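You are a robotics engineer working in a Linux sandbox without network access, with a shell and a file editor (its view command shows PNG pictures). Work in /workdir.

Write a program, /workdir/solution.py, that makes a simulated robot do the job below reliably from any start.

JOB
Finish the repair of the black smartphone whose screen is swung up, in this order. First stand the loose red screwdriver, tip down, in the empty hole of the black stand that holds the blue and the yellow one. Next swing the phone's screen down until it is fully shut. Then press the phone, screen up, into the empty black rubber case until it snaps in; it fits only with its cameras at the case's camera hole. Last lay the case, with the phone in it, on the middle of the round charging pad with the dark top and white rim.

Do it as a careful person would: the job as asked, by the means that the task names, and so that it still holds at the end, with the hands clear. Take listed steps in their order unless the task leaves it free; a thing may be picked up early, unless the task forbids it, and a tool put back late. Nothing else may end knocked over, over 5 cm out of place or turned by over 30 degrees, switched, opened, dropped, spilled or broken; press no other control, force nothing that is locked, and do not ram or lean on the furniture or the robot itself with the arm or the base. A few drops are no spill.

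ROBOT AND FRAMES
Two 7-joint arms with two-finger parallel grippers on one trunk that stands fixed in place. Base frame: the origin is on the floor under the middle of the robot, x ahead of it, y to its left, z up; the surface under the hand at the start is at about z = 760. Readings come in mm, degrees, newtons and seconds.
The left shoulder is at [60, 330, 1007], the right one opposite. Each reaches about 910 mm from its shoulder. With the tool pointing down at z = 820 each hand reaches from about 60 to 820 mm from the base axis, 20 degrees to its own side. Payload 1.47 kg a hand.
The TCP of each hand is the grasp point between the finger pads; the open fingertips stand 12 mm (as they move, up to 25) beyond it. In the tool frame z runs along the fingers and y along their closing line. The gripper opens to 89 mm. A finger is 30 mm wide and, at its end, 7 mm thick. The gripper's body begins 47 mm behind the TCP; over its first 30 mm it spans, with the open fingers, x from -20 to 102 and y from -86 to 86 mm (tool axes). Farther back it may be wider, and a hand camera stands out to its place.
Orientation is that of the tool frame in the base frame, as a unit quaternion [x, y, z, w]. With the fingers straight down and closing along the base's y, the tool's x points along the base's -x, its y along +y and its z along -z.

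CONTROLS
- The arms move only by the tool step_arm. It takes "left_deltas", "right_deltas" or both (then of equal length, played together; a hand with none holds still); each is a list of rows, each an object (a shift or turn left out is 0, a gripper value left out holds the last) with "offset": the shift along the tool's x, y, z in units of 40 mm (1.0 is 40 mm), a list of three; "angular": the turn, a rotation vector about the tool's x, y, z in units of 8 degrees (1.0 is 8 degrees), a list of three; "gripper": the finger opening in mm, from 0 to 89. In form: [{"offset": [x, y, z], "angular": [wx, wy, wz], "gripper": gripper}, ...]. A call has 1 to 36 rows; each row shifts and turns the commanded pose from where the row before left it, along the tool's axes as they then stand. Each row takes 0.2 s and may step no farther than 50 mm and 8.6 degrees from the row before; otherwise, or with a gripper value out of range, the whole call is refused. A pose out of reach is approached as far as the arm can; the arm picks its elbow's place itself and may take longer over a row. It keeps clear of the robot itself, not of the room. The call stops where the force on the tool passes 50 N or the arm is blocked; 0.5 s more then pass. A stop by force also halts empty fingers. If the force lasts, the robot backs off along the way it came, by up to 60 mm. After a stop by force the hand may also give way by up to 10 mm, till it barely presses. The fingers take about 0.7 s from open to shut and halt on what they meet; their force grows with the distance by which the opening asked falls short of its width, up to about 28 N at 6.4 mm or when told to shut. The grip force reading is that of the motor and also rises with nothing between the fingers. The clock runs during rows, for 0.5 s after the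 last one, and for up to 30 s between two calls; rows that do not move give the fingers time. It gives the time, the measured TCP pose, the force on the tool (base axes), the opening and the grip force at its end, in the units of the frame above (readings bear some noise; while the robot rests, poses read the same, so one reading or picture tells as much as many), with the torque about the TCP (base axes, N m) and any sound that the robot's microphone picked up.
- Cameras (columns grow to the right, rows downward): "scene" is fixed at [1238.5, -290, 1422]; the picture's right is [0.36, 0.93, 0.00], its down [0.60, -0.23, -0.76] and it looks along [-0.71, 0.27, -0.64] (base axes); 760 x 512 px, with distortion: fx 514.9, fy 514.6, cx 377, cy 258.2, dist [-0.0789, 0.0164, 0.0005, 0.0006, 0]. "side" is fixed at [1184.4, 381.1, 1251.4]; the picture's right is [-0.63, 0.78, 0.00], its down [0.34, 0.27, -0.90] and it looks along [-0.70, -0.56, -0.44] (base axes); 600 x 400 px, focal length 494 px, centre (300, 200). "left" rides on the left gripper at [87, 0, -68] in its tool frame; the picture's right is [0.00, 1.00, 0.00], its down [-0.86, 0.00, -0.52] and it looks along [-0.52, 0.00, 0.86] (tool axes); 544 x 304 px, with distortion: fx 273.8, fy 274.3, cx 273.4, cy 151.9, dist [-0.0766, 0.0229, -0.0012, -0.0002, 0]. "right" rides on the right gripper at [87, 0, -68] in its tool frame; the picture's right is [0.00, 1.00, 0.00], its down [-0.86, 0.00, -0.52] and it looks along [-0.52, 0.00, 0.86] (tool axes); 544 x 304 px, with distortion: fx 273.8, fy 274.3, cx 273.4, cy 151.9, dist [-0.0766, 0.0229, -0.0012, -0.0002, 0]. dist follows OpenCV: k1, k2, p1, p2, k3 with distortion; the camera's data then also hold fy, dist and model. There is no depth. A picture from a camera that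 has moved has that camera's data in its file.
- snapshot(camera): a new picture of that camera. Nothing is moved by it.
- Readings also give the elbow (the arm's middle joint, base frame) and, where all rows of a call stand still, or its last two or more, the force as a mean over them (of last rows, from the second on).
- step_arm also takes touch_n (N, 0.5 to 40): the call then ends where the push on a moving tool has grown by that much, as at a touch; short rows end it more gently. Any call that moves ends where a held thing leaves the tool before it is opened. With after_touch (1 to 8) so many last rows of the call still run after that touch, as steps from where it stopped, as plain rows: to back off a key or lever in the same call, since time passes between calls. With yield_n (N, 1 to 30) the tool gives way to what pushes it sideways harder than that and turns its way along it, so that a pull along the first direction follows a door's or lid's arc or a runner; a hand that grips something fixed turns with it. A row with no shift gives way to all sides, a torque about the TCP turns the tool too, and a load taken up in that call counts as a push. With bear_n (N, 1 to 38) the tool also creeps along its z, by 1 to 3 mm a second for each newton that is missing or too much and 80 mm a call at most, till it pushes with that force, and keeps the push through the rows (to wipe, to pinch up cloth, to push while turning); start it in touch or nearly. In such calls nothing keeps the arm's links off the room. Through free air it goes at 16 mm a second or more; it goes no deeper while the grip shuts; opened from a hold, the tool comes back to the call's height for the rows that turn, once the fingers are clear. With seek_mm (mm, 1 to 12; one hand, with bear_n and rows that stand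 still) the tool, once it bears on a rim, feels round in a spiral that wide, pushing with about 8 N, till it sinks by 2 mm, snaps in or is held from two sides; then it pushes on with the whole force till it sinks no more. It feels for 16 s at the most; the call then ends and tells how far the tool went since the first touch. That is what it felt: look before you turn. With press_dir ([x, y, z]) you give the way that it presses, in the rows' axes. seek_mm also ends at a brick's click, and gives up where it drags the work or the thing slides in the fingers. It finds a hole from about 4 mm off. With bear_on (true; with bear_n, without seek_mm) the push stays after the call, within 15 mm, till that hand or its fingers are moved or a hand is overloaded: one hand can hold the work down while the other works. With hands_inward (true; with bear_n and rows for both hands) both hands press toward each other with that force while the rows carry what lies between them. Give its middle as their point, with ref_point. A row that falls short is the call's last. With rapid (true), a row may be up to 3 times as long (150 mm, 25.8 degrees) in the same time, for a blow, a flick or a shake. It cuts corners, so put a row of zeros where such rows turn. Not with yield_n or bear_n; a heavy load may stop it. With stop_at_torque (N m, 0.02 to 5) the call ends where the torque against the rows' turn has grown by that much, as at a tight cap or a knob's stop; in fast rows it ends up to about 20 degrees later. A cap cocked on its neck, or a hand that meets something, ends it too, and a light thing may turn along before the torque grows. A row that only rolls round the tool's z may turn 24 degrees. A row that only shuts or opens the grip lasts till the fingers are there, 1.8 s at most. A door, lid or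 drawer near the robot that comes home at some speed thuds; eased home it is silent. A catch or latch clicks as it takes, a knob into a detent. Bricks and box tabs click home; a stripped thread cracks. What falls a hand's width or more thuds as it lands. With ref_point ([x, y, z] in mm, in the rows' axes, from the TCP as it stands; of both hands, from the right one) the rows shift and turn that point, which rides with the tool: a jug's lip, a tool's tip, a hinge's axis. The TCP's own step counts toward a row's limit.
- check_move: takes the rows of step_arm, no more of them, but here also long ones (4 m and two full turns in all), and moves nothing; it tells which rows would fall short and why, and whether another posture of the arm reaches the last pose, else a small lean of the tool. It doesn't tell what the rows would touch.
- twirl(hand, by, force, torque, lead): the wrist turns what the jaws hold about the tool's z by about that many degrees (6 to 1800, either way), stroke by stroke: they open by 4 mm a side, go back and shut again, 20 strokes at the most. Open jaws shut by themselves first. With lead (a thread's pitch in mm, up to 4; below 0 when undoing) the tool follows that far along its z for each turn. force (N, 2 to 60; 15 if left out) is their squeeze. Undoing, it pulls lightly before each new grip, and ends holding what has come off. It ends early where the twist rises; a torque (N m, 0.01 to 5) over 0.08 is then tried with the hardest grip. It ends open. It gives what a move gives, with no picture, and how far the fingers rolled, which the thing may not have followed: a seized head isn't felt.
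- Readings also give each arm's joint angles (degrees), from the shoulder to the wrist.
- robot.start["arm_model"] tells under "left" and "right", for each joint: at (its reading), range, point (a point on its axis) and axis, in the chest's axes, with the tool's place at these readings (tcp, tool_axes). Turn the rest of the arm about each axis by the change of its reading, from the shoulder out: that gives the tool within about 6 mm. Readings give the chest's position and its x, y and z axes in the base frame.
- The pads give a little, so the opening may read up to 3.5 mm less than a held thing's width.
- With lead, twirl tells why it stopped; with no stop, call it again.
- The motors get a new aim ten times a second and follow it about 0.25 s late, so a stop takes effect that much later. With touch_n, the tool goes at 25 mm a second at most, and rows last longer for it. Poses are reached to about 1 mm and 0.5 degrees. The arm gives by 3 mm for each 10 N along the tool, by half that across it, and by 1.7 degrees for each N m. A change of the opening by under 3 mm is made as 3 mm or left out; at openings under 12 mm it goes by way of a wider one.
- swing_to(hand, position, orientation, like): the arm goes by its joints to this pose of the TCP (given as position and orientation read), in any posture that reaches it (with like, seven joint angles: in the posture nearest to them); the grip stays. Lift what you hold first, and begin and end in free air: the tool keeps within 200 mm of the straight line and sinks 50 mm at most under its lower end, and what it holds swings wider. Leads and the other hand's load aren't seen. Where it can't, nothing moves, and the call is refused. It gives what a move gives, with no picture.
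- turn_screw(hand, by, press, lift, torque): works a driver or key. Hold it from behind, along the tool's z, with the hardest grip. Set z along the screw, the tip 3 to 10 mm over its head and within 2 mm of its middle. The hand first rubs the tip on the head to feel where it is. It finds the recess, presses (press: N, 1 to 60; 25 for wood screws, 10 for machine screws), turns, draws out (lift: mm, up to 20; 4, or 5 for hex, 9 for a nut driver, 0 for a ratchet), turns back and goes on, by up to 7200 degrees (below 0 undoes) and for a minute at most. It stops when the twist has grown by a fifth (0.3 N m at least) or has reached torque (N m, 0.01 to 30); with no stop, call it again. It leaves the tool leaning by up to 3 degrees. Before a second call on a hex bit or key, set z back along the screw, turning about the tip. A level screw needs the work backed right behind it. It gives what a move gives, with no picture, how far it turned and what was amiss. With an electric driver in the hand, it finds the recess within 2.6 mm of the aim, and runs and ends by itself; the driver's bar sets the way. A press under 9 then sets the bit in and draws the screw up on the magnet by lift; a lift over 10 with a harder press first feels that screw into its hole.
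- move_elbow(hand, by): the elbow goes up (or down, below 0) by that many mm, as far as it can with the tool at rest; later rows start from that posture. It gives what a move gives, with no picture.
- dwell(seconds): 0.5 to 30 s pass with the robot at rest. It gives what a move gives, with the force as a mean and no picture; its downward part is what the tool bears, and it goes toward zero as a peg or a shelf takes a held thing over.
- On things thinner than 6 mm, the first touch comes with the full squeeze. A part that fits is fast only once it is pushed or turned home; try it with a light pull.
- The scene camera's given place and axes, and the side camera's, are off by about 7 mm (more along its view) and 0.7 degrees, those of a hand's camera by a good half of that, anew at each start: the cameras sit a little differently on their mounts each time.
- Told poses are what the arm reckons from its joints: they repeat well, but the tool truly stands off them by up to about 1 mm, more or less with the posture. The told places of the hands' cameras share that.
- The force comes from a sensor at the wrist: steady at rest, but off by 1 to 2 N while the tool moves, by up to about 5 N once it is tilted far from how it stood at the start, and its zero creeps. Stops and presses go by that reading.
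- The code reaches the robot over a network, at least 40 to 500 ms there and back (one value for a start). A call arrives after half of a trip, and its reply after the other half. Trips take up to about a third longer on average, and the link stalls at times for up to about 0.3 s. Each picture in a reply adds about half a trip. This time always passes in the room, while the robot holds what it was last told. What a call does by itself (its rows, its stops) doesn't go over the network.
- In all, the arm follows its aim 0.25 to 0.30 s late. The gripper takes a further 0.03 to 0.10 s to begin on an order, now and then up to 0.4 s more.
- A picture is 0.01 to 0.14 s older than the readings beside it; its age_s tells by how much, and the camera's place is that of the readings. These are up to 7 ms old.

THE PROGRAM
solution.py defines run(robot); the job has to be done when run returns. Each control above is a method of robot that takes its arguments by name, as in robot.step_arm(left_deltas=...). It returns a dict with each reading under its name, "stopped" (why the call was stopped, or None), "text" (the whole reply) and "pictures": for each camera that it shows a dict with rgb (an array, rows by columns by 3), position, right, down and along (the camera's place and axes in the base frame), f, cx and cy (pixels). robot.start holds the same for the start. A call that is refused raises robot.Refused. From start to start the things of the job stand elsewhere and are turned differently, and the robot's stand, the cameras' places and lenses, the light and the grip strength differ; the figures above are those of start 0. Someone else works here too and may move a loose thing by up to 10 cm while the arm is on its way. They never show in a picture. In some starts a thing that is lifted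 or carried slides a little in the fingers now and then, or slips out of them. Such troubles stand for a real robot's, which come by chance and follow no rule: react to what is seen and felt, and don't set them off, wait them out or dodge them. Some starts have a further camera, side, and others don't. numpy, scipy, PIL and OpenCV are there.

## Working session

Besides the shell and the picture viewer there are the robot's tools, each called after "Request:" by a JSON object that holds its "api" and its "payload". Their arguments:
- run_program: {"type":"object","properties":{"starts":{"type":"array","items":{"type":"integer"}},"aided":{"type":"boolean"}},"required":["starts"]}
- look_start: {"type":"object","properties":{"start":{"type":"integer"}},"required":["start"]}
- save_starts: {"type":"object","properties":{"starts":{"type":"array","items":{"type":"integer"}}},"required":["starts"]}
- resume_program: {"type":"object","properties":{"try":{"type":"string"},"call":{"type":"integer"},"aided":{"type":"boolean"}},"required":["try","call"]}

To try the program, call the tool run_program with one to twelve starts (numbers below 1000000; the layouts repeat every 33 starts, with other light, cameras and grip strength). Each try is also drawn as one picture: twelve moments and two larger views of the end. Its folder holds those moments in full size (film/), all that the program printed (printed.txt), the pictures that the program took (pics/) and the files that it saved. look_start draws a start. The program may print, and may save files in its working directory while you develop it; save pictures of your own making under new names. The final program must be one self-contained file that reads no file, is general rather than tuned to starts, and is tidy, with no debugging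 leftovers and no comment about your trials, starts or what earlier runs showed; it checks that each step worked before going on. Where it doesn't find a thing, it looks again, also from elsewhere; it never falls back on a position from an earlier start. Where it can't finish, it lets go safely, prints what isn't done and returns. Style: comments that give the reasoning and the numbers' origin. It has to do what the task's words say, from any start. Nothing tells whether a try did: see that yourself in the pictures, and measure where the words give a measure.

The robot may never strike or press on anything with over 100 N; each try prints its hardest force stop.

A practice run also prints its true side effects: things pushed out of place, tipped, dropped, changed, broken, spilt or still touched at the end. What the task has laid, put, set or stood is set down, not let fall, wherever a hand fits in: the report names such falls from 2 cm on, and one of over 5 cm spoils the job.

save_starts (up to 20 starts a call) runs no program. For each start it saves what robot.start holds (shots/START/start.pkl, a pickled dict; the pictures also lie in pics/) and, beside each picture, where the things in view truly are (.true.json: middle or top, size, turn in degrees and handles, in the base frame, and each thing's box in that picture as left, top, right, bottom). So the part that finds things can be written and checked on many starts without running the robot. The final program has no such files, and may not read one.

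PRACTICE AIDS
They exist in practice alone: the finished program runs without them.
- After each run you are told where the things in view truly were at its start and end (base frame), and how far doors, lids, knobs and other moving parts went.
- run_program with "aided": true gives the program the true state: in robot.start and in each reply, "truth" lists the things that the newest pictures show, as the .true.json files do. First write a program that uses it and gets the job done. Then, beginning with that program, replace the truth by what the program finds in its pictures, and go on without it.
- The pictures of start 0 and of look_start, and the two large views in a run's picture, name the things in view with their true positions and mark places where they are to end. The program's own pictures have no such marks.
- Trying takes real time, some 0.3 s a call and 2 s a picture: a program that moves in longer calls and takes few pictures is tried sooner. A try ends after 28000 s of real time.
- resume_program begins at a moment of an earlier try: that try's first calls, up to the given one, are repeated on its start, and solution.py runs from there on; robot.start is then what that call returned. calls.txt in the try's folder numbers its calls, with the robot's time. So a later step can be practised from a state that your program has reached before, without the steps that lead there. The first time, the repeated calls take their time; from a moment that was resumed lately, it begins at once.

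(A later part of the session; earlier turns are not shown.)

Request:
{"api": "run_program", "payload": {"starts": [211,212,213,214,215,216,217,218,219,220,221,222]}}

```text
start 211: the program ran to its end; ended at 450 s after 214 calls; force stops 0; side effects: none; picture: runs/078_start211/film.png
truly, at the start (base frame, mm): red precision screwdriver middle [608.0, 240.0, 766.0], turned -135.0 degrees; front driver stand hole top [440.0, -143.0, 764.0], turned -135.0 degrees; phone screen middle [565.0, 87.0, 804.0], turned to 95.0 degrees (shut 0.0, open 115.0); black phone case middle [368.0, -30.0, 765.0], turned -49.0 degrees; charging pad top [638.0, -185.0, 770.0], turned 40.0 degrees; blue precision screwdriver middle [463.0, -163.0, 819.0], turned -135.0 degrees; yellow precision screwdriver middle [483.0, -182.0, 819.0], turned -135.0 degrees; black driver stand middle [460.0, -163.0, 781.0], turned -135.0 degrees; black speaker module middle [525.0, -51.0, 772.0], turned 163.0 degrees; red phone battery middle [521.0, -49.0, 768.0], turned -139.0 degrees; opened phone middle [528.0, -57.0, 767.0], turned -139.0 degrees; grey loudspeaker middle [544.0, -120.0, 763.0], turned -135.0 degrees; flat screen pouch middle [529.0, -56.0, 762.0], turned -134.0 degrees; clear zip bag middle [566.0, -125.0, 766.0], its own corners [[523.0, -68.0, 773.0], [495.0, -136.0, 770.0], [610.0, -182.0, 761.0], [636.0, -113.0, 761.0]], 100% lying open; black sub board middle [579.0, -98.0, 762.0], turned -135.0 degrees; case side button middle [378.0, 17.0, 765.0], slid to -0.0 (shut 0.0, open 1.0)
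truly, at the end (base frame, mm): red precision screwdriver middle [439.0, -139.0, 819.0], turned -29.0 degrees; front driver stand hole top [440.0, -143.0, 764.0], turned -135.0 degrees; phone screen middle [632.0, -185.0, 779.0], turned to -0.0 degrees (shut 0.0, open 115.0); black phone case middle [632.0, -185.0, 775.0], turned 78.0 degrees; charging pad top [644.0, -182.0, 770.0], turned 27.0 degrees; yellow precision screwdriver middle [483.0, -182.0, 819.0], turned -135.0 degrees; blue precision screwdriver middle [463.0, -163.0, 819.0], turned -135.0 degrees; square processor chip middle [605.0, 569.0, 763.0], turned -127.0 degrees; black driver stand middle [460.0, -163.0, 781.0], turned -135.0 degrees; black memory chip middle [605.0, 600.0, 763.0], turned -104.0 degrees; wireless charging pad plug middle [636.0, -311.0, 772.0], turned -135.0 degrees
truly, parts that move: phone screen turns from 0 (shut) to 115 (open) degrees: 95 at the start, -0 to 95 on the way, -0 at the end; case side button slides from 0 (shut) to 1 (open) mm: -0 at the start, -0 to -0 on the way, -0 at the end; screen connector turns from 0 (shut) to 45 (open) degrees: 0 at the start, 0 to 0 on the way, 0 at the end; battery connector turns from 0 (shut) to 45 (open) degrees: 0 at the start, 0 to 0 on the way, 0 at the end; right mouse button slides from 0 (shut) to 1 (open) mm: -0 at the start, -0 to -0 on the way, -0 at the end; left mouse button slides from 0 (shut) to 1 (open) mm: -0 at the start, -0 to -0 on the way, -0 at the end; mouse wheel turns from 0 (shut) to 360 (open) degrees: -0 at the start, -0 to -0 on the way, -0 at the end; phone power key slides from 0 (shut) to 1 (open) mm: -0 at the start, -0 to -0 on the way, -0 at the end
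Trying to stand the red screwdriver in its hole: the red screwdriver is not where it was.

start 212: the program ran to its end; ended at 374 s after 178 calls; force stops 0; side effects: none; picture: runs/078_start212/film.png
truly, at the start (base frame, mm): red precision screwdriver middle [608.0, 240.0, 766.0], turned -135.0 degrees; front driver stand hole top [440.0, -143.0, 764.0], turned -135.0 degrees; phone screen middle [565.0, 87.0, 804.0], turned to 95.0 degrees (shut 0.0, open 115.0); black phone case middle [356.0, -23.0, 765.0], turned -6.0 degrees; charging pad top [640.0, -183.0, 770.0], turned 14.0 degrees; blue precision screwdriver middle [463.0, -163.0, 819.0], turned -135.0 degrees; yellow precision screwdriver middle [483.0, -182.0, 819.0], turned -135.0 degrees; black phone battery middle [535.0, 122.0, 763.0], turned -143.0 degrees; black driver stand middle [460.0, -163.0, 781.0], turned -135.0 degrees; black smartphone middle [542.0, 118.0, 763.0], turned -143.0 degrees; screen connector middle [560.0, 108.0, 764.0], turned to 0.0 degrees (shut 0.0, open 45.0); battery connector middle [543.0, 94.0, 764.0], turned to 0.0 degrees (shut 0.0, open 45.0); case side button middle [332.0, 18.0, 765.0], slid to -0.0 (shut 0.0, open 1.0); black speaker module middle [525.0, -51.0, 772.0], turned 163.0 degrees; red phone battery middle [521.0, -49.0, 768.0], turned -139.0 degrees; opened phone middle [528.0, -57.0, 767.0], turned -139.0 degrees
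truly, at the end (base frame, mm): red precision screwdriver middle [445.0, -144.0, 818.0], turned 1.0 degrees; front driver stand hole top [440.0, -143.0, 764.0], turned -135.0 degrees; phone screen middle [640.0, -184.0, 778.0], turned to -0.0 degrees (shut 0.0, open 115.0); black phone case middle [640.0, -184.0, 775.0], turned 66.0 degrees; charging pad top [640.0, -183.0, 770.0], turned 13.0 degrees; yellow precision screwdriver middle [483.0, -182.0, 819.0], turned -135.0 degrees; blue precision screwdriver middle [463.0, -163.0, 819.0], turned -135.0 degrees; black driver stand middle [460.0, -163.0, 781.0], turned -135.0 degrees; wireless charging pad plug middle [636.0, -311.0, 772.0], turned -135.0 degrees
truly, parts that move: phone screen turns from 0 (shut) to 115 (open) degrees: 95 at the start, -0 to 95 on the way, -0 at the end; screen connector turns from 0 (shut) to 45 (open) degrees: 0 at the start, 0 to 0 on the way, 0 at the end; battery connector turns from 0 (shut) to 45 (open) degrees: 0 at the start, 0 to 0 on the way, 0 at the end; case side button slides from 0 (shut) to 1 (open) mm: -0 at the start, -0 to -0 on the way, -0 at the end; right mouse button slides from 0 (shut) to 1 (open) mm: -0 at the start, -0 to -0 on the way, -0 at the end; left mouse button slides from 0 (shut) to 1 (open) mm: -0 at the start, -0 to -0 on the way, -0 at the end; alcohol pump dish slides from 0 (shut) to 6 (open) mm: -0 at the start, -0 to -0 on the way, -0 at the end; fifth organiser lid turns from 0 (shut) to 120 (open) degrees: -0 at the start, -0 to -0 on the way, -0 at the end

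start 213: the program ran to its end; ended at 407 s after 223 calls; force stops 0; side effects: none; picture: runs/078_start213/film.png
truly, at the start (base frame, mm): red precision screwdriver middle [310.0, 350.0, 766.0], turned -90.0 degrees; front driver stand hole top [462.0, -40.0, 764.0], turned -90.0 degrees; phone screen middle [388.0, 211.0, 804.0], turned to 95.0 degrees (shut 0.0, open 115.0); black phone case middle [298.0, 9.0, 765.0], turned -72.0 degrees; charging pad top [632.0, 70.0, 770.0], turned 174.0 degrees; microscope head middle [438.0, 741.0, 972.0], slid to -0.0 (shut 0.0, open 50.0); blue precision screwdriver middle [492.0, -38.0, 819.0], turned -90.0 degrees; yellow precision screwdriver middle [520.0, -38.0, 819.0], turned -90.0 degrees; right mouse button middle [348.0, 540.0, 780.0], slid to -0.0 (shut 0.0, open 1.0); mouse wheel middle [335.0, 550.0, 778.0], turned to -0.0 degrees (shut 0.0, open 360.0); left mouse button middle [321.0, 551.0, 781.0], slid to -0.0 (shut 0.0, open 1.0); black computer mouse middle [324.0, 523.0, 777.0], turned -112.0 degrees; green main board middle [489.0, 462.0, 772.0], turned -110.0 degrees; black speaker module middle [458.0, 85.0, 772.0], turned -152.0 degrees; stripped phone chassis middle [479.0, 456.0, 769.0], turned -88.0 degrees; red phone battery middle [453.0, 84.0, 768.0], turned -94.0 degrees
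truly, at the end (base frame, mm): red precision screwdriver middle [459.0, -37.0, 819.0], turned 91.0 degrees; front driver stand hole top [462.0, -40.0, 764.0], turned -90.0 degrees; phone screen middle [638.0, 73.0, 778.0], turned to -0.0 degrees (shut 0.0, open 115.0); black phone case middle [638.0, 73.0, 775.0], turned 114.0 degrees; charging pad top [632.0, 70.0, 770.0], turned 174.0 degrees; right mouse button middle [348.0, 540.0, 780.0], slid to -0.0 (shut 0.0, open 1.0); black computer mouse middle [324.0, 523.0, 777.0], turned -112.0 degrees; microscope head middle [438.0, 741.0, 972.0], slid to -0.0 (shut 0.0, open 50.0); left mouse button middle [321.0, 551.0, 781.0], slid to -0.0 (shut 0.0, open 1.0); mouse wheel middle [335.0, 550.0, 778.0], turned to -0.0 degrees (shut 0.0, open 360.0); patterned cloth scrap middle [319.0, 500.0, 760.0], its own corners [[305.0, 575.0, 760.0], [251.0, 464.0, 760.0], [334.0, 424.0, 760.0], [388.0, 535.0, 760.0]], 100% lying open; black card tray middle [482.0, 414.0, 772.0], turned -19.0 degrees; stripped phone chassis middle [479.0, 456.0, 769.0], turned -88.0 degrees; green main board middle [489.0, 462.0, 772.0], turned -110.0 degrees; white paper slip middle [461.0, 420.0, 760.0], its own corners [[424.0, 492.0, 760.0], [413.0, 356.0, 760.0], [497.0, 349.0, 760.0], [508.0, 485.0, 760.0]], 100% lying open; black back cover middle [470.0, 438.0, 763.0], turned -86.0 degrees
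truly, parts that move: phone screen turns from 0 (shut) to 115 (open) degrees: 95 at the start, -0 to 95 on the way, -0 at the end; microscope head slides from 0 (shut) to 50 (open) mm: -0 at the start, -0 to -0 on the way, -0 at the end; right mouse button slides from 0 (shut) to 1 (open) mm: -0 at the start, -0 to -0 on the way, -0 at the end; mouse wheel turns from 0 (shut) to 360 (open) degrees: -0 at the start, -0 to -0 on the way, -0 at the end; left mouse button slides from 0 (shut) to 1 (open) mm: -0 at the start, -0 to -0 on the way, -0 at the end; screen connector turns from 0 (shut) to 45 (open) degrees: 0 at the start, 0 to 0 on the way, 0 at the end; battery connector turns from 0 (shut) to 45 (open) degrees: 0 at the start, 0 to 0 on the way, 0 at the end; case side button slides from 0 (shut) to 1 (open) mm: -0 at the start, -0 to -0 on the way, -0 at the end

start 214: the program ran to its end; ended at 369 s after 170 calls; force stops 0; side effects: none; picture: runs/078_start214/film.png
truly, at the start (base frame, mm): red precision screwdriver middle [573.0, 205.0, 766.0], turned -135.0 degrees; front driver stand hole top [404.0, -178.0, 764.0], turned -135.0 degrees; phone screen middle [530.0, 52.0, 804.0], turned to 95.0 degrees (shut 0.0, open 115.0); black phone case middle [390.0, -30.0, 765.0], turned -138.0 degrees; charging pad top [605.0, -218.0, 770.0], turned 140.0 degrees; blue precision screwdriver middle [427.0, -198.0, 819.0], turned -135.0 degrees; yellow precision screwdriver middle [447.0, -218.0, 819.0], turned -135.0 degrees; black speaker module middle [490.0, -87.0, 772.0], turned 163.0 degrees; black driver stand middle [424.0, -198.0, 781.0], turned -135.0 degrees; red phone battery middle [486.0, -84.0, 768.0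], turned -139.0 degrees; opened phone middle [493.0, -92.0, 767.0], turned -139.0 degrees; flat screen pouch middle [494.0, -91.0, 762.0], turned -134.0 degrees; grey loudspeaker middle [509.0, -155.0, 763.0], turned -135.0 degrees; case side button middle [436.0, -41.0, 765.0], slid to -0.0 (shut 0.0, open 1.0); clear zip bag middle [527.0, -167.0, 765.0], its own corners [[479.0, -114.0, 775.0], [457.0, -185.0, 767.0], [576.0, -219.0, 761.0], [597.0, -148.0, 762.0]], 100% lying open; black sub board middle [544.0, -134.0, 762.0], turned -135.0 degrees
truly, at the end (base frame, mm): red precision screwdriver middle [403.0, -177.0, 819.0], turned 69.0 degrees; front driver stand hole top [404.0, -178.0, 764.0], turned -135.0 degrees; phone screen middle [611.0, -219.0, 778.0], turned to -0.0 degrees (shut 0.0, open 115.0); black phone case middle [611.0, -219.0, 775.0], turned 84.0 degrees; charging pad top [605.0, -219.0, 770.0], turned 140.0 degrees; yellow precision screwdriver middle [447.0, -218.0, 819.0], turned -135.0 degrees; blue precision screwdriver middle [427.0, -198.0, 819.0], turned -135.0 degrees; black driver stand middle [424.0, -198.0, 781.0], turned -135.0 degrees; wireless charging pad plug middle [601.0, -346.0, 772.0], turned -135.0 degrees; wireless charging pad cord middle [563.0, -246.0, 781.0]
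truly, parts that move: phone screen turns from 0 (shut) to 115 (open) degrees: 95 at the start, -0 to 95 on the way, -0 at the end; case side button slides from 0 (shut) to 1 (open) mm: -0 at the start, -0 to -0 on the way, -0 at the end; screen connector turns from 0 (shut) to 45 (open) degrees: 0 at the start, 0 to 0 on the way, 0 at the end; battery connector turns from 0 (shut) to 45 (open) degrees: 0 at the start, 0 to 0 on the way, 0 at the end; right mouse button slides from 0 (shut) to 1 (open) mm: -0 at the start, -0 to -0 on the way, -0 at the end; left mouse button slides from 0 (shut) to 1 (open) mm: -0 at the start, -0 to -0 on the way, -0 at the end; alcohol pump dish slides from 0 (shut) to 6 (open) mm: -0 at the start, -0 to -0 on the way, -0 at the end; fifth organiser lid turns from 0 (shut) to 120 (open) degrees: -0 at the start, -0 to -0 on the way, -0 at the end

start 215: the program ran to its end; ended at 520 s after 209 calls; force stops 0; side effects: none; picture: runs/078_start215/film.png
truly, at the start (base frame, mm): red precision screwdriver middle [260.0, 600.0, 766.0], turned -90.0 degrees; front driver stand hole top [412.0, 210.0, 764.0], turned -90.0 degrees; phone screen middle [338.0, 461.0, 804.0], turned to 95.0 degrees (shut 0.0, open 115.0); black phone case middle [274.0, 241.0, 765.0], turned -109.0 degrees; charging pad top [582.0, 322.0, 770.0], turned 177.0 degrees; yellow precision screwdriver middle [470.0, 212.0, 819.0], turned -90.0 degrees; blue precision screwdriver middle [442.0, 212.0, 819.0], turned -90.0 degrees; black driver stand middle [440.0, 210.0, 781.0], turned -90.0 degrees; wireless charging pad cord middle [574.0, 279.0, 783.0]; square processor chip middle [25.0, 830.0, 763.0], turned -82.0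 degrees; grey loudspeaker middle [469.0, 300.0, 763.0], turned -90.0 degrees; tiny power chip middle [0.0, 818.0, 763.0], turned -36.0 degrees; clear zip bag middle [490.0, 306.0, 765.0], its own corners [[419.0, 312.0, 774.0], [458.0, 257.0, 779.0], [561.0, 300.0, 761.0], [529.0, 366.0, 762.0]], 100% lying open; yellow oil bottle cap middle [168.0, 935.0, 828.0], turned -90.0 degrees; black memory chip middle [4.0, 852.0, 763.0], turned -59.0 degrees; wireless charging pad plug middle [670.0, 230.0, 772.0], turned -90.0 degrees
truly, at the end (base frame, mm): red precision screwdriver middle [407.0, 207.0, 818.0], turned 100.0 degrees; front driver stand hole top [412.0, 209.0, 764.0], turned -89.0 degrees; phone screen middle [587.0, 322.0, 778.0], turned to -0.0 degrees (shut 0.0, open 115.0); black phone case middle [587.0, 322.0, 775.0], turned 119.0 degrees; charging pad top [582.0, 321.0, 770.0], turned 177.0 degrees; masking tape piece middle [438.0, 502.0, 777.0], turned -90.0 degrees; masking tape piece middle [451.0, 498.0, 777.0], turned -90.0 degrees; masking tape piece middle [438.0, 524.0, 777.0], turned -90.0 degrees; taped screen pouch middle [439.0, 510.0, 773.0], turned -89.0 degrees; navy screen pouch middle [430.0, 515.0, 766.0], turned -88.0 degrees; silver bubble pouch middle [414.0, 514.0, 761.0], turned -88.0 degrees; black speaker module middle [408.0, 335.0, 772.0], turned -152.0 degrees; red phone battery middle [403.0, 334.0, 768.0], turned -94.0 degrees; opened phone middle [413.0, 334.0, 767.0], turned -94.0 degrees; brown flex cable middle [470.0, 407.0, 762.0], turned -90.0 degrees; flat screen pouch middle [413.0, 335.0, 762.0], turned -89.0 degrees
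truly, parts that move: phone screen turns from 0 (shut) to 115 (open) degrees: 95 at the start, -0 to 95 on the way, -0 at the end; battery connector turns from 0 (shut) to 45 (open) degrees: 0 at the start, 0 to 0 on the way, 0 at the end; screen connector turns from 0 (shut) to 45 (open) degrees: 0 at the start, 0 to 0 on the way, 0 at the end; case side button slides from 0 (shut) to 1 (open) mm: -0 at the start, -0 to -0 on the way, -0 at the end; right mouse button slides from 0 (shut) to 1 (open) mm: -0 at the start, -0 to -0 on the way, -0 at the end; left mouse button slides from 0 (shut) to 1 (open) mm: -0 at the start, -0 to -0 on the way, -0 at the end; mouse wheel turns from 0 (shut) to 360 (open) degrees: -0 at the start, -0 to -0 on the way, -0 at the end; phone power key slides from 0 (shut) to 1 (open) mm: -0 at the start, -0 to -0 on the way, -0 at the end
Trying to stand the red screwdriver in its hole: the red screwdriver slipped out of the fingers.

start 216: the program ran to its end; ended at 415 s after 189 calls; force stops 0; side effects: none; picture: runs/078_start216/film.png
truly, at the start (base frame, mm): red precision screwdriver middle [260.0, 600.0, 766.0], turned -90.0 degrees; front driver stand hole top [412.0, 210.0, 764.0], turned -90.0 degrees; phone screen middle [338.0, 461.0, 804.0], turned to 95.0 degrees (shut 0.0, open 115.0); black phone case middle [237.0, 288.0, 765.0], turned -86.0 degrees; charging pad top [578.0, 273.0, 770.0], turned 169.0 degrees; square processor chip middle [25.0, 830.0, 763.0], turned -82.0 degrees; tiny power chip middle [0.0, 818.0, 763.0], turned -36.0 degrees; blue precision screwdriver middle [442.0, 212.0, 819.0], turned -90.0 degrees; black memory chip middle [4.0, 852.0, 763.0],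 turned -59.0 degrees; yellow precision screwdriver middle [470.0, 212.0, 819.0], turned -90.0 degrees; yellow oil bottle cap middle [168.0, 935.0, 828.0], turned -90.0 degrees; blue repaired board middle [10.0, 900.0, 764.0], turned -78.0 degrees; salmon soldering mat middle [-52.0, 875.0, 761.0], turned -90.0 degrees; left mouse button middle [271.0, 801.0, 781.0], slid to -0.0 (shut 0.0, open 1.0); black computer mouse middle [274.0, 773.0, 777.0], turned -112.0 degrees; small shield plate middle [174.0, 899.0, 760.0], turned -90.0 degrees
truly, at the end (base frame, mm): red precision screwdriver middle [407.0, 205.0, 817.0], turned 82.0 degrees; front driver stand hole top [412.0, 210.0, 764.0], turned -90.0 degrees; phone screen middle [576.0, 271.0, 778.0], turned to -0.0 degrees (shut 0.0, open 115.0); black phone case middle [576.0, 271.0, 775.0], turned 66.0 degrees; charging pad top [578.0, 272.0, 770.0], turned 169.0 degrees; masking tape piece middle [438.0, 502.0, 777.0], turned -90.0 degrees; masking tape piece middle [451.0, 498.0, 777.0], turned -90.0 degrees; masking tape piece middle [438.0, 524.0, 777.0], turned -90.0 degrees; taped screen pouch middle [439.0, 510.0, 773.0], turned -89.0 degrees; navy screen pouch middle [430.0, 514.0, 766.0], turned -88.0 degrees; silver bubble pouch middle [414.0, 513.0, 761.0], turned -88.0 degrees; black speaker module middle [408.0, 335.0, 772.0], turned -152.0 degrees; red phone battery middle [403.0, 334.0, 768.0], turned -94.0 degrees; opened phone middle [414.0, 333.0, 767.0], turned -94.0 degrees; brown flex cable middle [470.0, 407.0, 762.0], turned -90.0 degrees; flat screen pouch middle [414.0, 334.0, 762.0], turned -89.0 degrees
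truly, parts that move: phone screen turns from 0 (shut) to 115 (open) degrees: 95 at the start, -0 to 95 on the way, -0 at the end; left mouse button slides from 0 (shut) to 1 (open) mm: -0 at the start, -0 to -0 on the way, -0 at the end; battery connector turns from 0 (shut) to 45 (open) degrees: 0 at the start, 0 to 0 on the way, 0 at the end; screen connector turns from 0 (shut) to 45 (open) degrees: 0 at the start, 0 to 0 on the way, 0 at the end; case side button slides from 0 (shut) to 1 (open) mm: -0 at the start, -0 to -0 on the way, -0 at the end; right mouse button slides from 0 (shut) to 1 (open) mm: -0 at the start, -0 to -0 on the way, -0 at the end; mouse wheel turns from 0 (shut) to 360 (open) degrees: -0 at the start, -0 to -0 on the way, -0 at the end; phone power key slides from 0 (shut) to 1 (open) mm: -0 at the start, -0 to -0 on the way, -0 at the end
Trying to stand the red screwdriver in its hole: the red screwdriver is not where it was.

start 217: the program ran to its end; ended at 447 s after 206 calls; force stops 0; side effects: none; picture: runs/078_start217/film.png
truly, at the start (base frame, mm): red precision screwdriver middle [537.0, 170.0, 766.0], turned -135.0 degrees; front driver stand hole top [369.0, -213.0, 764.0], turned -135.0 degrees; phone screen middle [494.0, 17.0, 804.0], turned to 95.0 degrees (shut 0.0, open 115.0); black phone case middle [293.0, -70.0, 765.0], turned -165.0 degrees; charging pad top [559.0, -264.0, 770.0], turned 120.0 degrees; blue precision screwdriver middle [392.0, -233.0, 819.0], turned -135.0 degrees; yellow precision screwdriver middle [412.0, -253.0, 819.0], turned -135.0 degrees; black driver stand middle [389.0, -233.0, 781.0], turned -135.0 degrees; grey loudspeaker middle [473.0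, -191.0, 763.0], turned -135.0 degrees; black speaker module middle [454.0, -122.0, 772.0], turned 163.0 degrees; clear zip bag middle [492.0, -201.0, 765.0], its own corners [[445.0, -148.0, 775.0], [422.0, -217.0, 765.0], [539.0, -255.0, 761.0], [561.0, -185.0, 761.0]], 100% lying open; black phone battery middle [464.0, 52.0, 763.0], turned -143.0 degrees; wireless charging pad cord middle [536.0, -280.0, 788.0]; opened phone middle [458.0, -127.0, 767.0], turned -139.0 degrees; red phone battery middle [451.0, -119.0, 768.0], turned -139.0 degrees; black smartphone middle [471.0, 47.0, 763.0], turned -143.0 degrees
truly, at the end (base frame, mm): red precision screwdriver middle [374.0, -214.0, 819.0], turned 72.0 degrees; front driver stand hole top [369.0, -213.0, 764.0], turned -135.0 degrees; phone screen middle [560.0, -264.0, 778.0], turned to -0.0 degrees (shut 0.0, open 115.0); black phone case middle [560.0, -264.0, 775.0], turned 6.0 degrees; charging pad top [557.0, -263.0, 770.0], turned 123.0 degrees; yellow precision screwdriver middle [412.0, -253.0, 819.0], turned -135.0 degrees; blue precision screwdriver middle [392.0, -233.0, 819.0], turned -135.0 degrees; square processor chip middle [534.0, 499.0, 763.0], turned -127.0 degrees; wireless charging pad plug middle [566.0, -382.0, 772.0], turned -135.0 degrees; black memory chip middle [534.0, 529.0, 763.0], turned -104.0 degrees; black driver stand middle [389.0, -233.0, 781.0], turned -135.0 degrees; salmon soldering mat middle [511.0, 585.0, 761.0], turned -135.0 degrees; wireless charging pad cord middle [534.0, -280.0, 788.0]; blue repaired board middle [573.0, 559.0, 764.0], turned -123.0 degrees; black phone battery middle [563.0, -271.0, 774.0], turned 6.0 degrees; black smartphone middle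 [560.0, -264.0, 774.0], turned 6.0 degrees
truly, parts that move: phone screen turns from 0 (shut) to 115 (open) degrees: 95 at the start, -0 to 95 on the way, -0 at the end; case side button slides from 0 (shut) to 1 (open) mm: -0 at the start, -0 to -0 on the way, -0 at the end; screen connector turns from 0 (shut) to 45 (open) degrees: 0 at the start, 0 to 0 on the way, 0 at the end; battery connector turns from 0 (shut) to 45 (open) degrees: 0 at the start, 0 to 0 on the way, 0 at the end; right mouse button slides from 0 (shut) to 1 (open) mm: -0 at the start, -0 to -0 on the way, -0 at the end; left mouse button slides from 0 (shut) to 1 (open) mm: -0 at the start, -0 to -0 on the way, -0 at the end; mouse wheel turns from 0 (shut) to 360 (open) degrees: -0 at the start, -0 to -0 on the way, -0 at the end; alcohol pump dish slides from 0 (shut) to 6 (open) mm: -0 at the start, -0 to -0 on the way, -0 at the end
Trying to lay the case on the charging pad: the phone in its case slipped out of the fingers.

start 218: the program ran to its end; ended at 422 s after 200 calls; force stops 0; side effects: none; picture: runs/078_start218/film.png
truly, at the start (base frame, mm): red precision screwdriver middle [643.0, 205.0, 766.0], turned -135.0 degrees; front driver stand hole top [475.0, -178.0, 764.0], turned -135.0 degrees; phone screen middle [600.0, 52.0, 804.0], turned to 95.0 degrees (shut 0.0, open 115.0); black phone case middle [443.0, 1.0, 765.0], turned 129.0 degrees; charging pad top [674.0, -219.0, 770.0], turned 33.0 degrees; blue precision screwdriver middle [498.0, -198.0, 819.0], turned -135.0 degrees; yellow precision screwdriver middle [518.0, -218.0, 819.0], turned -135.0 degrees; black driver stand middle [495.0, -198.0, 781.0], turned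 -135.0 degrees; black speaker module middle [560.0, -87.0, 772.0], turned 163.0 degrees; grey loudspeaker middle [579.0, -155.0, 763.0], turned -135.0 degrees; red phone battery middle [557.0, -84.0, 768.0], turned -139.0 degrees; opened phone middle [564.0, -92.0, 767.0], turned -139.0 degrees; clear zip bag middle [601.0, -160.0, 766.0], its own corners [[557.0, -104.0, 774.0], [530.0, -173.0, 770.0], [645.0, -217.0, 761.0], [672.0, -148.0, 761.0]], 100% lying open; flat screen pouch middle [564.0, -91.0, 762.0], turned -134.0 degrees; case side button middle [431.0, -45.0, 765.0], slid to -0.0 (shut 0.0, open 1.0); black sub board middle [614.0, -133.0, 762.0], turned -135.0 degrees
truly, at the end (base frame, mm): red precision screwdriver middle [477.0, -173.0, 818.0], turned 0.0 degrees; front driver stand hole top [475.0, -178.0, 764.0], turned -135.0 degrees; phone screen middle [668.0, -218.0, 779.0], turned to -0.0 degrees (shut 0.0, open 115.0); black phone case middle [668.0, -218.0, 775.0], turned 72.0 degrees; charging pad top [674.0, -219.0, 770.0], turned 32.0 degrees; yellow precision screwdriver middle [518.0, -218.0, 819.0], turned -135.0 degrees; blue precision screwdriver middle [498.0, -198.0, 819.0], turned -135.0 degrees; black driver stand middle [495.0, -198.0, 781.0], turned -135.0 degrees; square processor chip middle [640.0, 534.0, 763.0], turned -127.0 degrees
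truly, parts that move: phone screen turns from 0 (shut) to 115 (open) degrees: 95 at the start, -0 to 95 on the way, -0 at the end; case side button slides from 0 (shut) to 1 (open) mm: -0 at the start, -0 to -0 on the way, -0 at the end; battery connector turns from 0 (shut) to 45 (open) degrees: 0 at the start, 0 to 0 on the way, 0 at the end; screen connector turns from 0 (shut) to 45 (open) degrees: 0 at the start, 0 to 0 on the way, 0 at the end; right mouse button slides from 0 (shut) to 1 (open) mm: -0 at the start, -0 to -0 on the way, -0 at the end; left mouse button slides from 0 (shut) to 1 (open) mm: -0 at the start, -0 to -0 on the way, -0 at the end; mouse wheel turns from 0 (shut) to 360 (open) degrees: -0 at the start, -0 to -0 on the way, -0 at the end; phone power key slides from 0 (shut) to 1 (open) mm: -0 at the start, -0 to -0 on the way, -0 at the end
Trying to press the phone into its case: the shut phone slipped out of the fingers.

start 219: the program ran to its end; ended at 446 s after 211 calls; force stops 0; side effects: none; picture: runs/078_start219/film.png
truly, at the start (base frame, mm): red precision screwdriver middle [573.0, 205.0, 766.0], turned -135.0 degrees; front driver stand hole top [404.0, -178.0, 764.0], turned -135.0 degrees; phone screen middle [530.0, 52.0, 804.0], turned to 95.0 degrees (shut 0.0, open 115.0); black phone case middle [314.0, -41.0, 765.0], turned 56.0 degrees; charging pad top [603.0, -219.0, 770.0], turned 35.0 degrees; blue precision screwdriver middle [428.0, -198.0, 819.0], turned -135.0 degrees; yellow precision screwdriver middle [447.0, -218.0, 819.0], turned -135.0 degrees; black driver stand middle [424.0, -198.0, 781.0], turned -135.0 degrees; black speaker module middle [490.0, -87.0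, 772.0], turned 163.0 degrees; red phone battery middle [486.0, -84.0, 768.0], turned -139.0 degrees; opened phone middle [493.0, -92.0, 767.0], turned -139.0 degrees; grey loudspeaker middle [509.0, -155.0, 763.0], turned -135.0 degrees; flat screen pouch middle [494.0, -91.0, 762.0], turned -134.0 degrees; clear zip bag middle [531.0, -162.0, 766.0], its own corners [[484.0, -108.0, 774.0], [461.0, -178.0, 769.0], [575.0, -217.0, 760.0], [601.0, -148.0, 762.0]], 100% lying open; black computer mouse middle [705.0, 317.0, 777.0], turned -157.0 degrees; patterned cloth scrap middle [685.0, 304.0, 760.0], its own corners [[729.0, 368.0, 760.0], [612.0, 327.0, 760.0], [641.0, 241.0, 760.0], [759.0, 281.0, 760.0]], 100% lying open
truly, at the end (base frame, mm): red precision screwdriver middle [410.0, -180.0, 818.0], turned 71.0 degrees; front driver stand hole top [405.0, -178.0, 764.0], turned -135.0 degrees; phone screen middle [595.0, -216.0, 779.0], turned to -0.0 degrees (shut 0.0, open 115.0); black phone case middle [595.0, -216.0, 775.0], turned 72.0 degrees; charging pad top [605.0, -218.0, 770.0], turned 33.0 degrees; yellow precision screwdriver middle [447.0, -218.0, 819.0], turned -135.0 degrees; blue precision screwdriver middle [428.0, -198.0, 819.0], turned -135.0 degrees; black driver stand middle [424.0, -198.0, 781.0], turned -135.0 degrees; wireless charging pad plug middle [601.0, -346.0, 772.0], turned -135.0 degrees; salmon soldering mat middle [546.0, 620.0, 761.0], turned -135.0 degrees; phone power key middle [552.0, -231.0, 775.0], slid to -0.0 (shut 0.0, open 1.0)
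truly, parts that move: phone screen turns from 0 (shut) to 115 (open) degrees: 95 at the start, -0 to 95 on the way, -0 at the end; screen connector turns from 0 (shut) to 45 (open) degrees: 0 at the start, 0 to 0 on the way, 0 at the end; battery connector turns from 0 (shut) to 45 (open) degrees: 0 at the start, 0 to 0 on the way, 0 at the end; right mouse button slides from 0 (shut) to 1 (open) mm: -0 at the start, -0 to -0 on the way, -0 at the end; left mouse button slides from 0 (shut) to 1 (open) mm: -0 at the start, -0 to -0 on the way, -0 at the end; mouse wheel turns from 0 (shut) to 360 (open) degrees: -0 at the start, -0 to -0 on the way, -0 at the end; case side button slides from 0 (shut) to 1 (open) mm: -0 at the start, -0 to -0 on the way, -0 at the end; phone power key slides from 0 (shut) to 1 (open) mm: -0 at the start, -0 to -0 on the way, -0 at the end
Trying to lay the case on the charging pad: the case isn't flat on the middle of the pad.

start 220: the program ran to its end; ended at 651 s after 274 calls; force stops 0; side effects: none; picture: runs/078_start220/film.png
truly, at the start (base frame, mm): red precision screwdriver middle [608.0, 241.0, 766.0], turned -135.0 degrees; front driver stand hole top [440.0, -143.0, 764.0], turned -135.0 degrees; phone screen middle [565.0, 88.0, 804.0], turned to 95.0 degrees (shut 0.0, open 115.0); black phone case middle [367.0, -11.0, 765.0], turned 103.0 degrees; charging pad top [640.0, -182.0, 770.0], turned 0.0 degrees; blue precision screwdriver middle [463.0, -163.0, 819.0], turned -135.0 degrees; yellow precision screwdriver middle [483.0, -182.0, 819.0], turned -135.0 degrees; black driver stand middle [460.0, -163.0, 781.0], turned -135.0 degrees; grey loudspeaker middle [544.0, -120.0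, 763.0], turned -135.0 degrees; black speaker module middle [525.0, -51.0, 772.0], turned 163.0 degrees; red phone battery middle [521.0, -49.0, 768.0], turned -139.0 degrees; opened phone middle [528.0, -56.0, 767.0], turned -139.0 degrees; clear zip bag middle [564.0, -127.0, 765.0], its own corners [[518.0, -73.0, 774.0], [494.0, -143.0, 768.0], [611.0, -181.0, 761.0], [635.0, -111.0, 762.0]], 100% lying open; flat screen pouch middle [529.0, -56.0, 762.0], turned -134.0 degrees; case side button middle [336.0, -47.0, 765.0], slid to -0.0 (shut 0.0, open 1.0); black phone battery middle [535.0, 122.0, 763.0], turned -143.0 degrees
truly, at the end (base frame, mm): red precision screwdriver middle [442.0, -138.0, 818.0], turned 0.0 degrees; front driver stand hole top [440.0, -143.0, 764.0], turned -135.0 degrees; phone screen middle [641.0, -181.0, 778.0], turned to -0.0 degrees (shut 0.0, open 115.0); black phone case middle [641.0, -181.0, 775.0], turned -156.0 degrees; charging pad top [640.0, -182.0, 770.0], turned 0.0 degrees; yellow precision screwdriver middle [483.0, -182.0, 819.0], turned -135.0 degrees; blue precision screwdriver middle [463.0, -163.0, 819.0], turned -135.0 degrees; square processor chip middle [604.0, 569.0, 763.0], turned -127.0 degrees; black driver stand middle [460.0, -163.0, 781.0], turned -135.0 degrees; wireless charging pad plug middle [636.0, -311.0, 772.0], turned -135.0 degrees
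truly, parts that move: phone screen turns from 0 (shut) to 115 (open) degrees: 95 at the start, -0 to 95 on the way, -0 at the end; case side button slides from 0 (shut) to 1 (open) mm: -0 at the start, -0 to -0 on the way, -0 at the end; battery connector turns from 0 (shut) to 45 (open) degrees: 0 at the start, 0 to 0 on the way, 0 at the end; screen connector turns from 0 (shut) to 45 (open) degrees: 0 at the start, 0 to 0 on the way, 0 at the end; right mouse button slides from 0 (shut) to 1 (open) mm: -0 at the start, -0 to -0 on the way, -0 at the end; left mouse button slides from 0 (shut) to 1 (open) mm: -0 at the start, -0 to -0 on the way, -0 at the end; mouse wheel turns from 0 (shut) to 360 (open) degrees: -0 at the start, -0 to -0 on the way, -0 at the end; phone power key slides from 0 (shut) to 1 (open) mm: -0 at the start, -0 to -0 on the way, -0 at the end
Trying to press the phone into its case: the shut phone slipped out of the fingers.
Trying to press the phone into its case: the right arm fell short.

start 221: the program ran to its end; ended at 498 s after 188 calls; force stops 0; side effects: none; picture: runs/078_start221/film.png
truly, at the start (base frame, mm): red precision screwdriver middle [608.0, 240.0, 766.0], turned -135.0 degrees; front driver stand hole top [440.0, -143.0, 764.0], turned -135.0 degrees; phone screen middle [565.0, 87.0, 804.0], turned to 95.0 degrees (shut 0.0, open 115.0); black phone case middle [380.0, -6.0, 765.0], turned 136.0 degrees; charging pad top [611.0, -207.0, 770.0], turned 134.0 degrees; blue precision screwdriver middle [463.0, -163.0, 819.0], turned -135.0 degrees; black phone battery middle [535.0, 122.0, 763.0], turned -143.0 degrees; yellow precision screwdriver middle [483.0, -183.0, 819.0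], turned -135.0 degrees; black smartphone middle [542.0, 118.0, 763.0], turned -143.0 degrees; screen connector middle [560.0, 108.0, 764.0], turned to 0.0 degrees (shut 0.0, open 45.0); battery connector middle [543.0, 94.0, 764.0], turned to 0.0 degrees (shut 0.0, open 45.0); black driver stand middle [460.0, -163.0, 781.0], turned -135.0 degrees; case side button middle [374.0, -53.0, 765.0], slid to -0.0 (shut 0.0, open 1.0); clear zip bag middle [530.0, -160.0, 776.0], its own corners [[491.0, -110.0, 779.0], [485.0, -174.0, 772.0], [582.0, -192.0, 760.0], [571.0, -161.0, 805.0]], 65% lying open; black speaker module middle [525.0, -53.0, 772.0], turned 164.0 degrees; patterned cloth scrap middle [721.0, 339.0, 760.0], its own corners [[764.0, 403.0, 760.0], [647.0, 363.0, 760.0], [677.0, 276.0, 760.0], [794.0, 316.0, 760.0]], 100% lying open
truly, at the end (base frame, mm): red precision screwdriver middle [442.0, -146.0, 819.0], turned -36.0 degrees; front driver stand hole top [440.0, -143.0, 764.0], turned -135.0 degrees; phone screen middle [612.0, -206.0, 778.0], turned to -0.0 degrees (shut 0.0, open 115.0); black phone case middle [612.0, -205.0, 775.0], turned 30.0 degrees; charging pad top [611.0, -207.0, 770.0], turned 134.0 degrees; yellow precision screwdriver middle [483.0, -183.0, 819.0], turned -135.0 degrees; blue precision screwdriver middle [463.0, -163.0, 819.0], turned -135.0 degrees; black driver stand middle [460.0, -163.0, 781.0], turned -135.0 degrees; wireless charging pad plug middle [636.0, -311.0, 772.0], turned -135.0 degrees
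truly, parts that move: phone screen turns from 0 (shut) to 115 (open) degrees: 95 at the start, -0 to 95 on the way, -0 at the end; screen connector turns from 0 (shut) to 45 (open) degrees: 0 at the start, 0 to 0 on the way, 0 at the end; battery connector turns from 0 (shut) to 45 (open) degrees: 0 at the start, 0 to 0 on the way, 0 at the end; case side button slides from 0 (shut) to 1 (open) mm: -0 at the start, -0 to -0 on the way, -0 at the end; right mouse button slides from 0 (shut) to 1 (open) mm: -0 at the start, -0 to -0 on the way, -0 at the end; left mouse button slides from 0 (shut) to 1 (open) mm: -0 at the start, -0 to -0 on the way, -0 at the end; mouse wheel turns from 0 (shut) to 360 (open) degrees: -0 at the start, -0 to -0 on the way, -0 at the end; phone power key slides from 0 (shut) to 1 (open) mm: -0 at the start, -0 to -0 on the way, -0 at the end
Trying to stand the red screwdriver in its hole: the red screwdriver is not where it was.

start 222: the program ran to its end; ended at 525 s after 248 calls; force stops 0; side effects: none; picture: runs/078_start222/film.png
truly, at the start (base frame, mm): red precision screwdriver middle [608.0, 241.0, 766.0], turned -135.0 degrees; front driver stand hole top [440.0, -143.0, 764.0], turned -135.0 degrees; phone screen middle [565.0, 88.0, 804.0], turned to 95.0 degrees (shut 0.0, open 115.0); black phone case middle [371.0, 3.0, 765.0], turned -29.0 degrees; charging pad top [639.0, -183.0, 770.0], turned 30.0 degrees; blue precision screwdriver middle [463.0, -163.0, 819.0], turned -135.0 degrees; yellow precision screwdriver middle [483.0, -182.0, 819.0], turned -135.0 degrees; black driver stand middle [460.0, -163.0, 781.0], turned -135.0 degrees; black speaker module middle [525.0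, -51.0, 772.0], turned 163.0 degrees; grey loudspeaker middle [544.0, -120.0, 763.0], turned -135.0 degrees; red phone battery middle [521.0, -49.0, 768.0], turned -139.0 degrees; opened phone middle [528.0, -56.0, 767.0], turned -139.0 degrees; flat screen pouch middle [529.0, -56.0, 762.0], turned -134.0 degrees; clear zip bag middle [565.0, -126.0, 766.0], its own corners [[519.0, -72.0, 774.0], [495.0, -142.0, 769.0], [610.0, -181.0, 761.0], [635.0, -112.0, 762.0]], 100% lying open; black sub board middle [579.0, -98.0, 762.0], turned -135.0 degrees; grey earpiece flex middle [596.0, -115.0, 762.0], turned -135.0 degrees
truly, at the end (base frame, mm): red precision screwdriver middle [439.0, -144.0, 819.0], turned 1.0 degrees; front driver stand hole top [440.0, -143.0, 764.0], turned -135.0 degrees; phone screen middle [634.0, -183.0, 779.0], turned to -0.0 degrees (shut 0.0, open 115.0); black phone case middle [634.0, -183.0, 775.0], turned 72.0 degrees; charging pad top [640.0, -183.0, 770.0], turned 27.0 degrees; yellow precision screwdriver middle [483.0, -182.0, 819.0], turned -135.0 degrees; blue precision screwdriver middle [463.0, -163.0, 819.0], turned -135.0 degrees; black driver stand middle [460.0, -163.0, 781.0], turned -135.0 degrees; wireless charging pad plug middle [636.0, -311.0, 772.0], turned -135.0 degrees
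truly, parts that move: phone screen turns from 0 (shut) to 115 (open) degrees: 95 at the start, -0 to 95 on the way, -0 at the end; screen connector turns from 0 (shut) to 45 (open) degrees: 0 at the start, 0 to 0 on the way, 0 at the end; battery connector turns from 0 (shut) to 45 (open) degrees: 0 at the start, 0 to 0 on the way, 0 at the end; right mouse button slides from 0 (shut) to 1 (open) mm: -0 at the start, -0 to -0 on the way, -0 at the end; left mouse button slides from 0 (shut) to 1 (open) mm: -0 at the start, -0 to -0 on the way, -0 at the end; mouse wheel turns from 0 (shut) to 360 (open) degrees: -0 at the start, -0 to -0 on the way, -0 at the end; case side button slides from 0 (shut) to 1 (open) mm: -0 at the start, -0 to -0 on the way, -0 at the end; phone power key slides from 0 (shut) to 1 (open) mm: -0 at the start, -0 to -0 on the way, -0 at the end
Trying to press the phone into its case: the phone has shifted in the fingers.
Trying to press the phone into its case: the phone has shifted in the fingers.
```

```bash
cd /workdir && md5sum solution.py old/final_v2.py && wc -l solution.py && python3 -m py_compile solution.py && echo compiled && grep -n -i -E "truth|open\(|pickle|imwrite|np\.save|start [0-9]+|trial" solution.py | head; ls runs | tail -14; ls runs/078_start211
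```

```text
43ed69660c38a8c03c7f5bde5f36aad5  solution.py
43ed69660c38a8c03c7f5bde5f36aad5  old/final_v2.py
1783 solution.py
compiled
077_start330
077_start331
078_start211
078_start212
078_start213
078_start214
078_start215
078_start216
078_start217
078_start218
078_start219
078_start220
078_start221
078_start222
calls.txt
film
film.png
pics
printed.txt
solution.py
```

View /workdir/runs/078_start211/film.png

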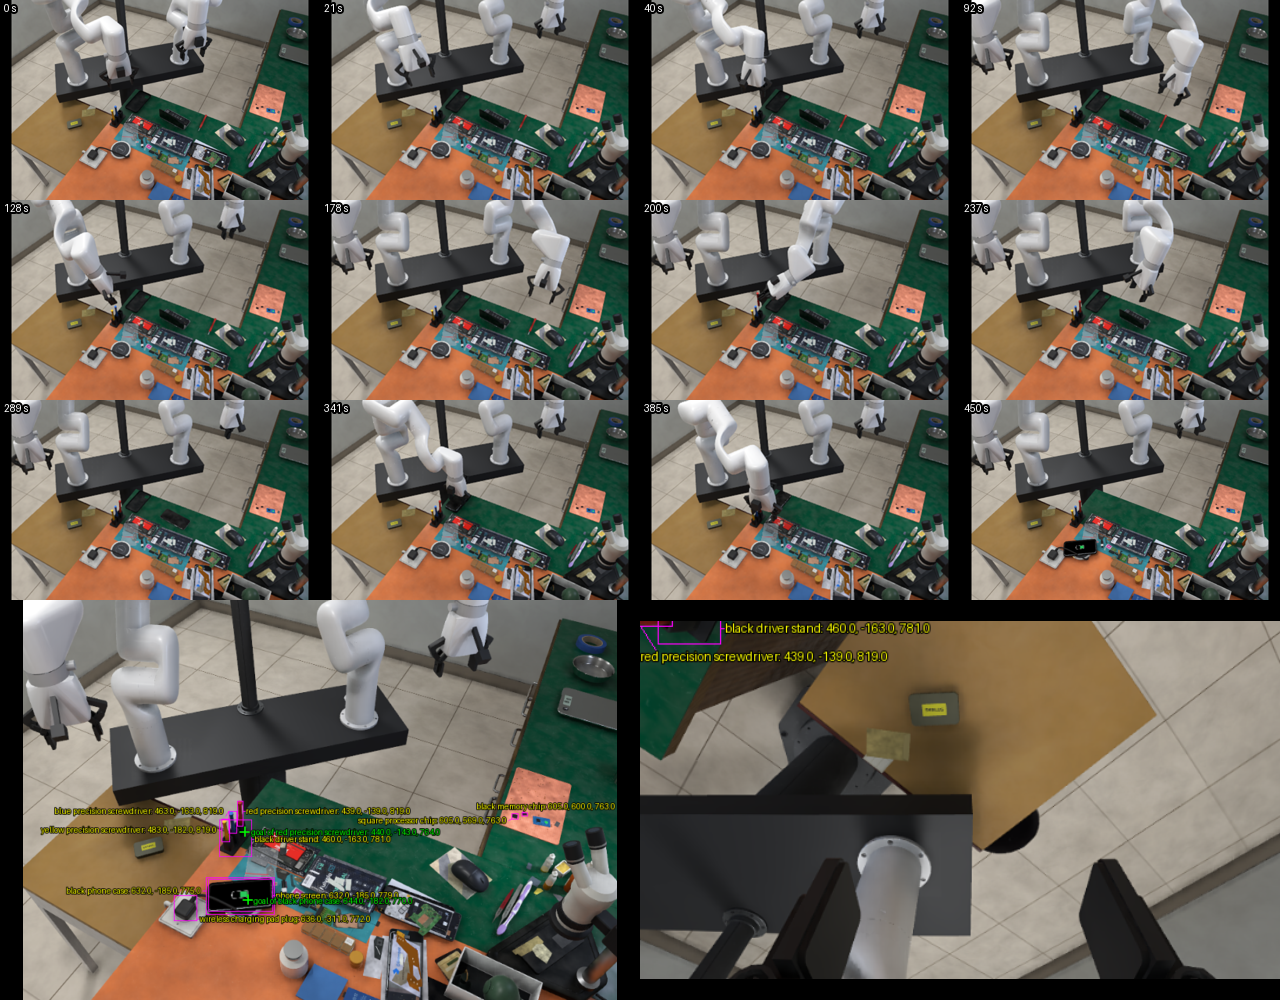

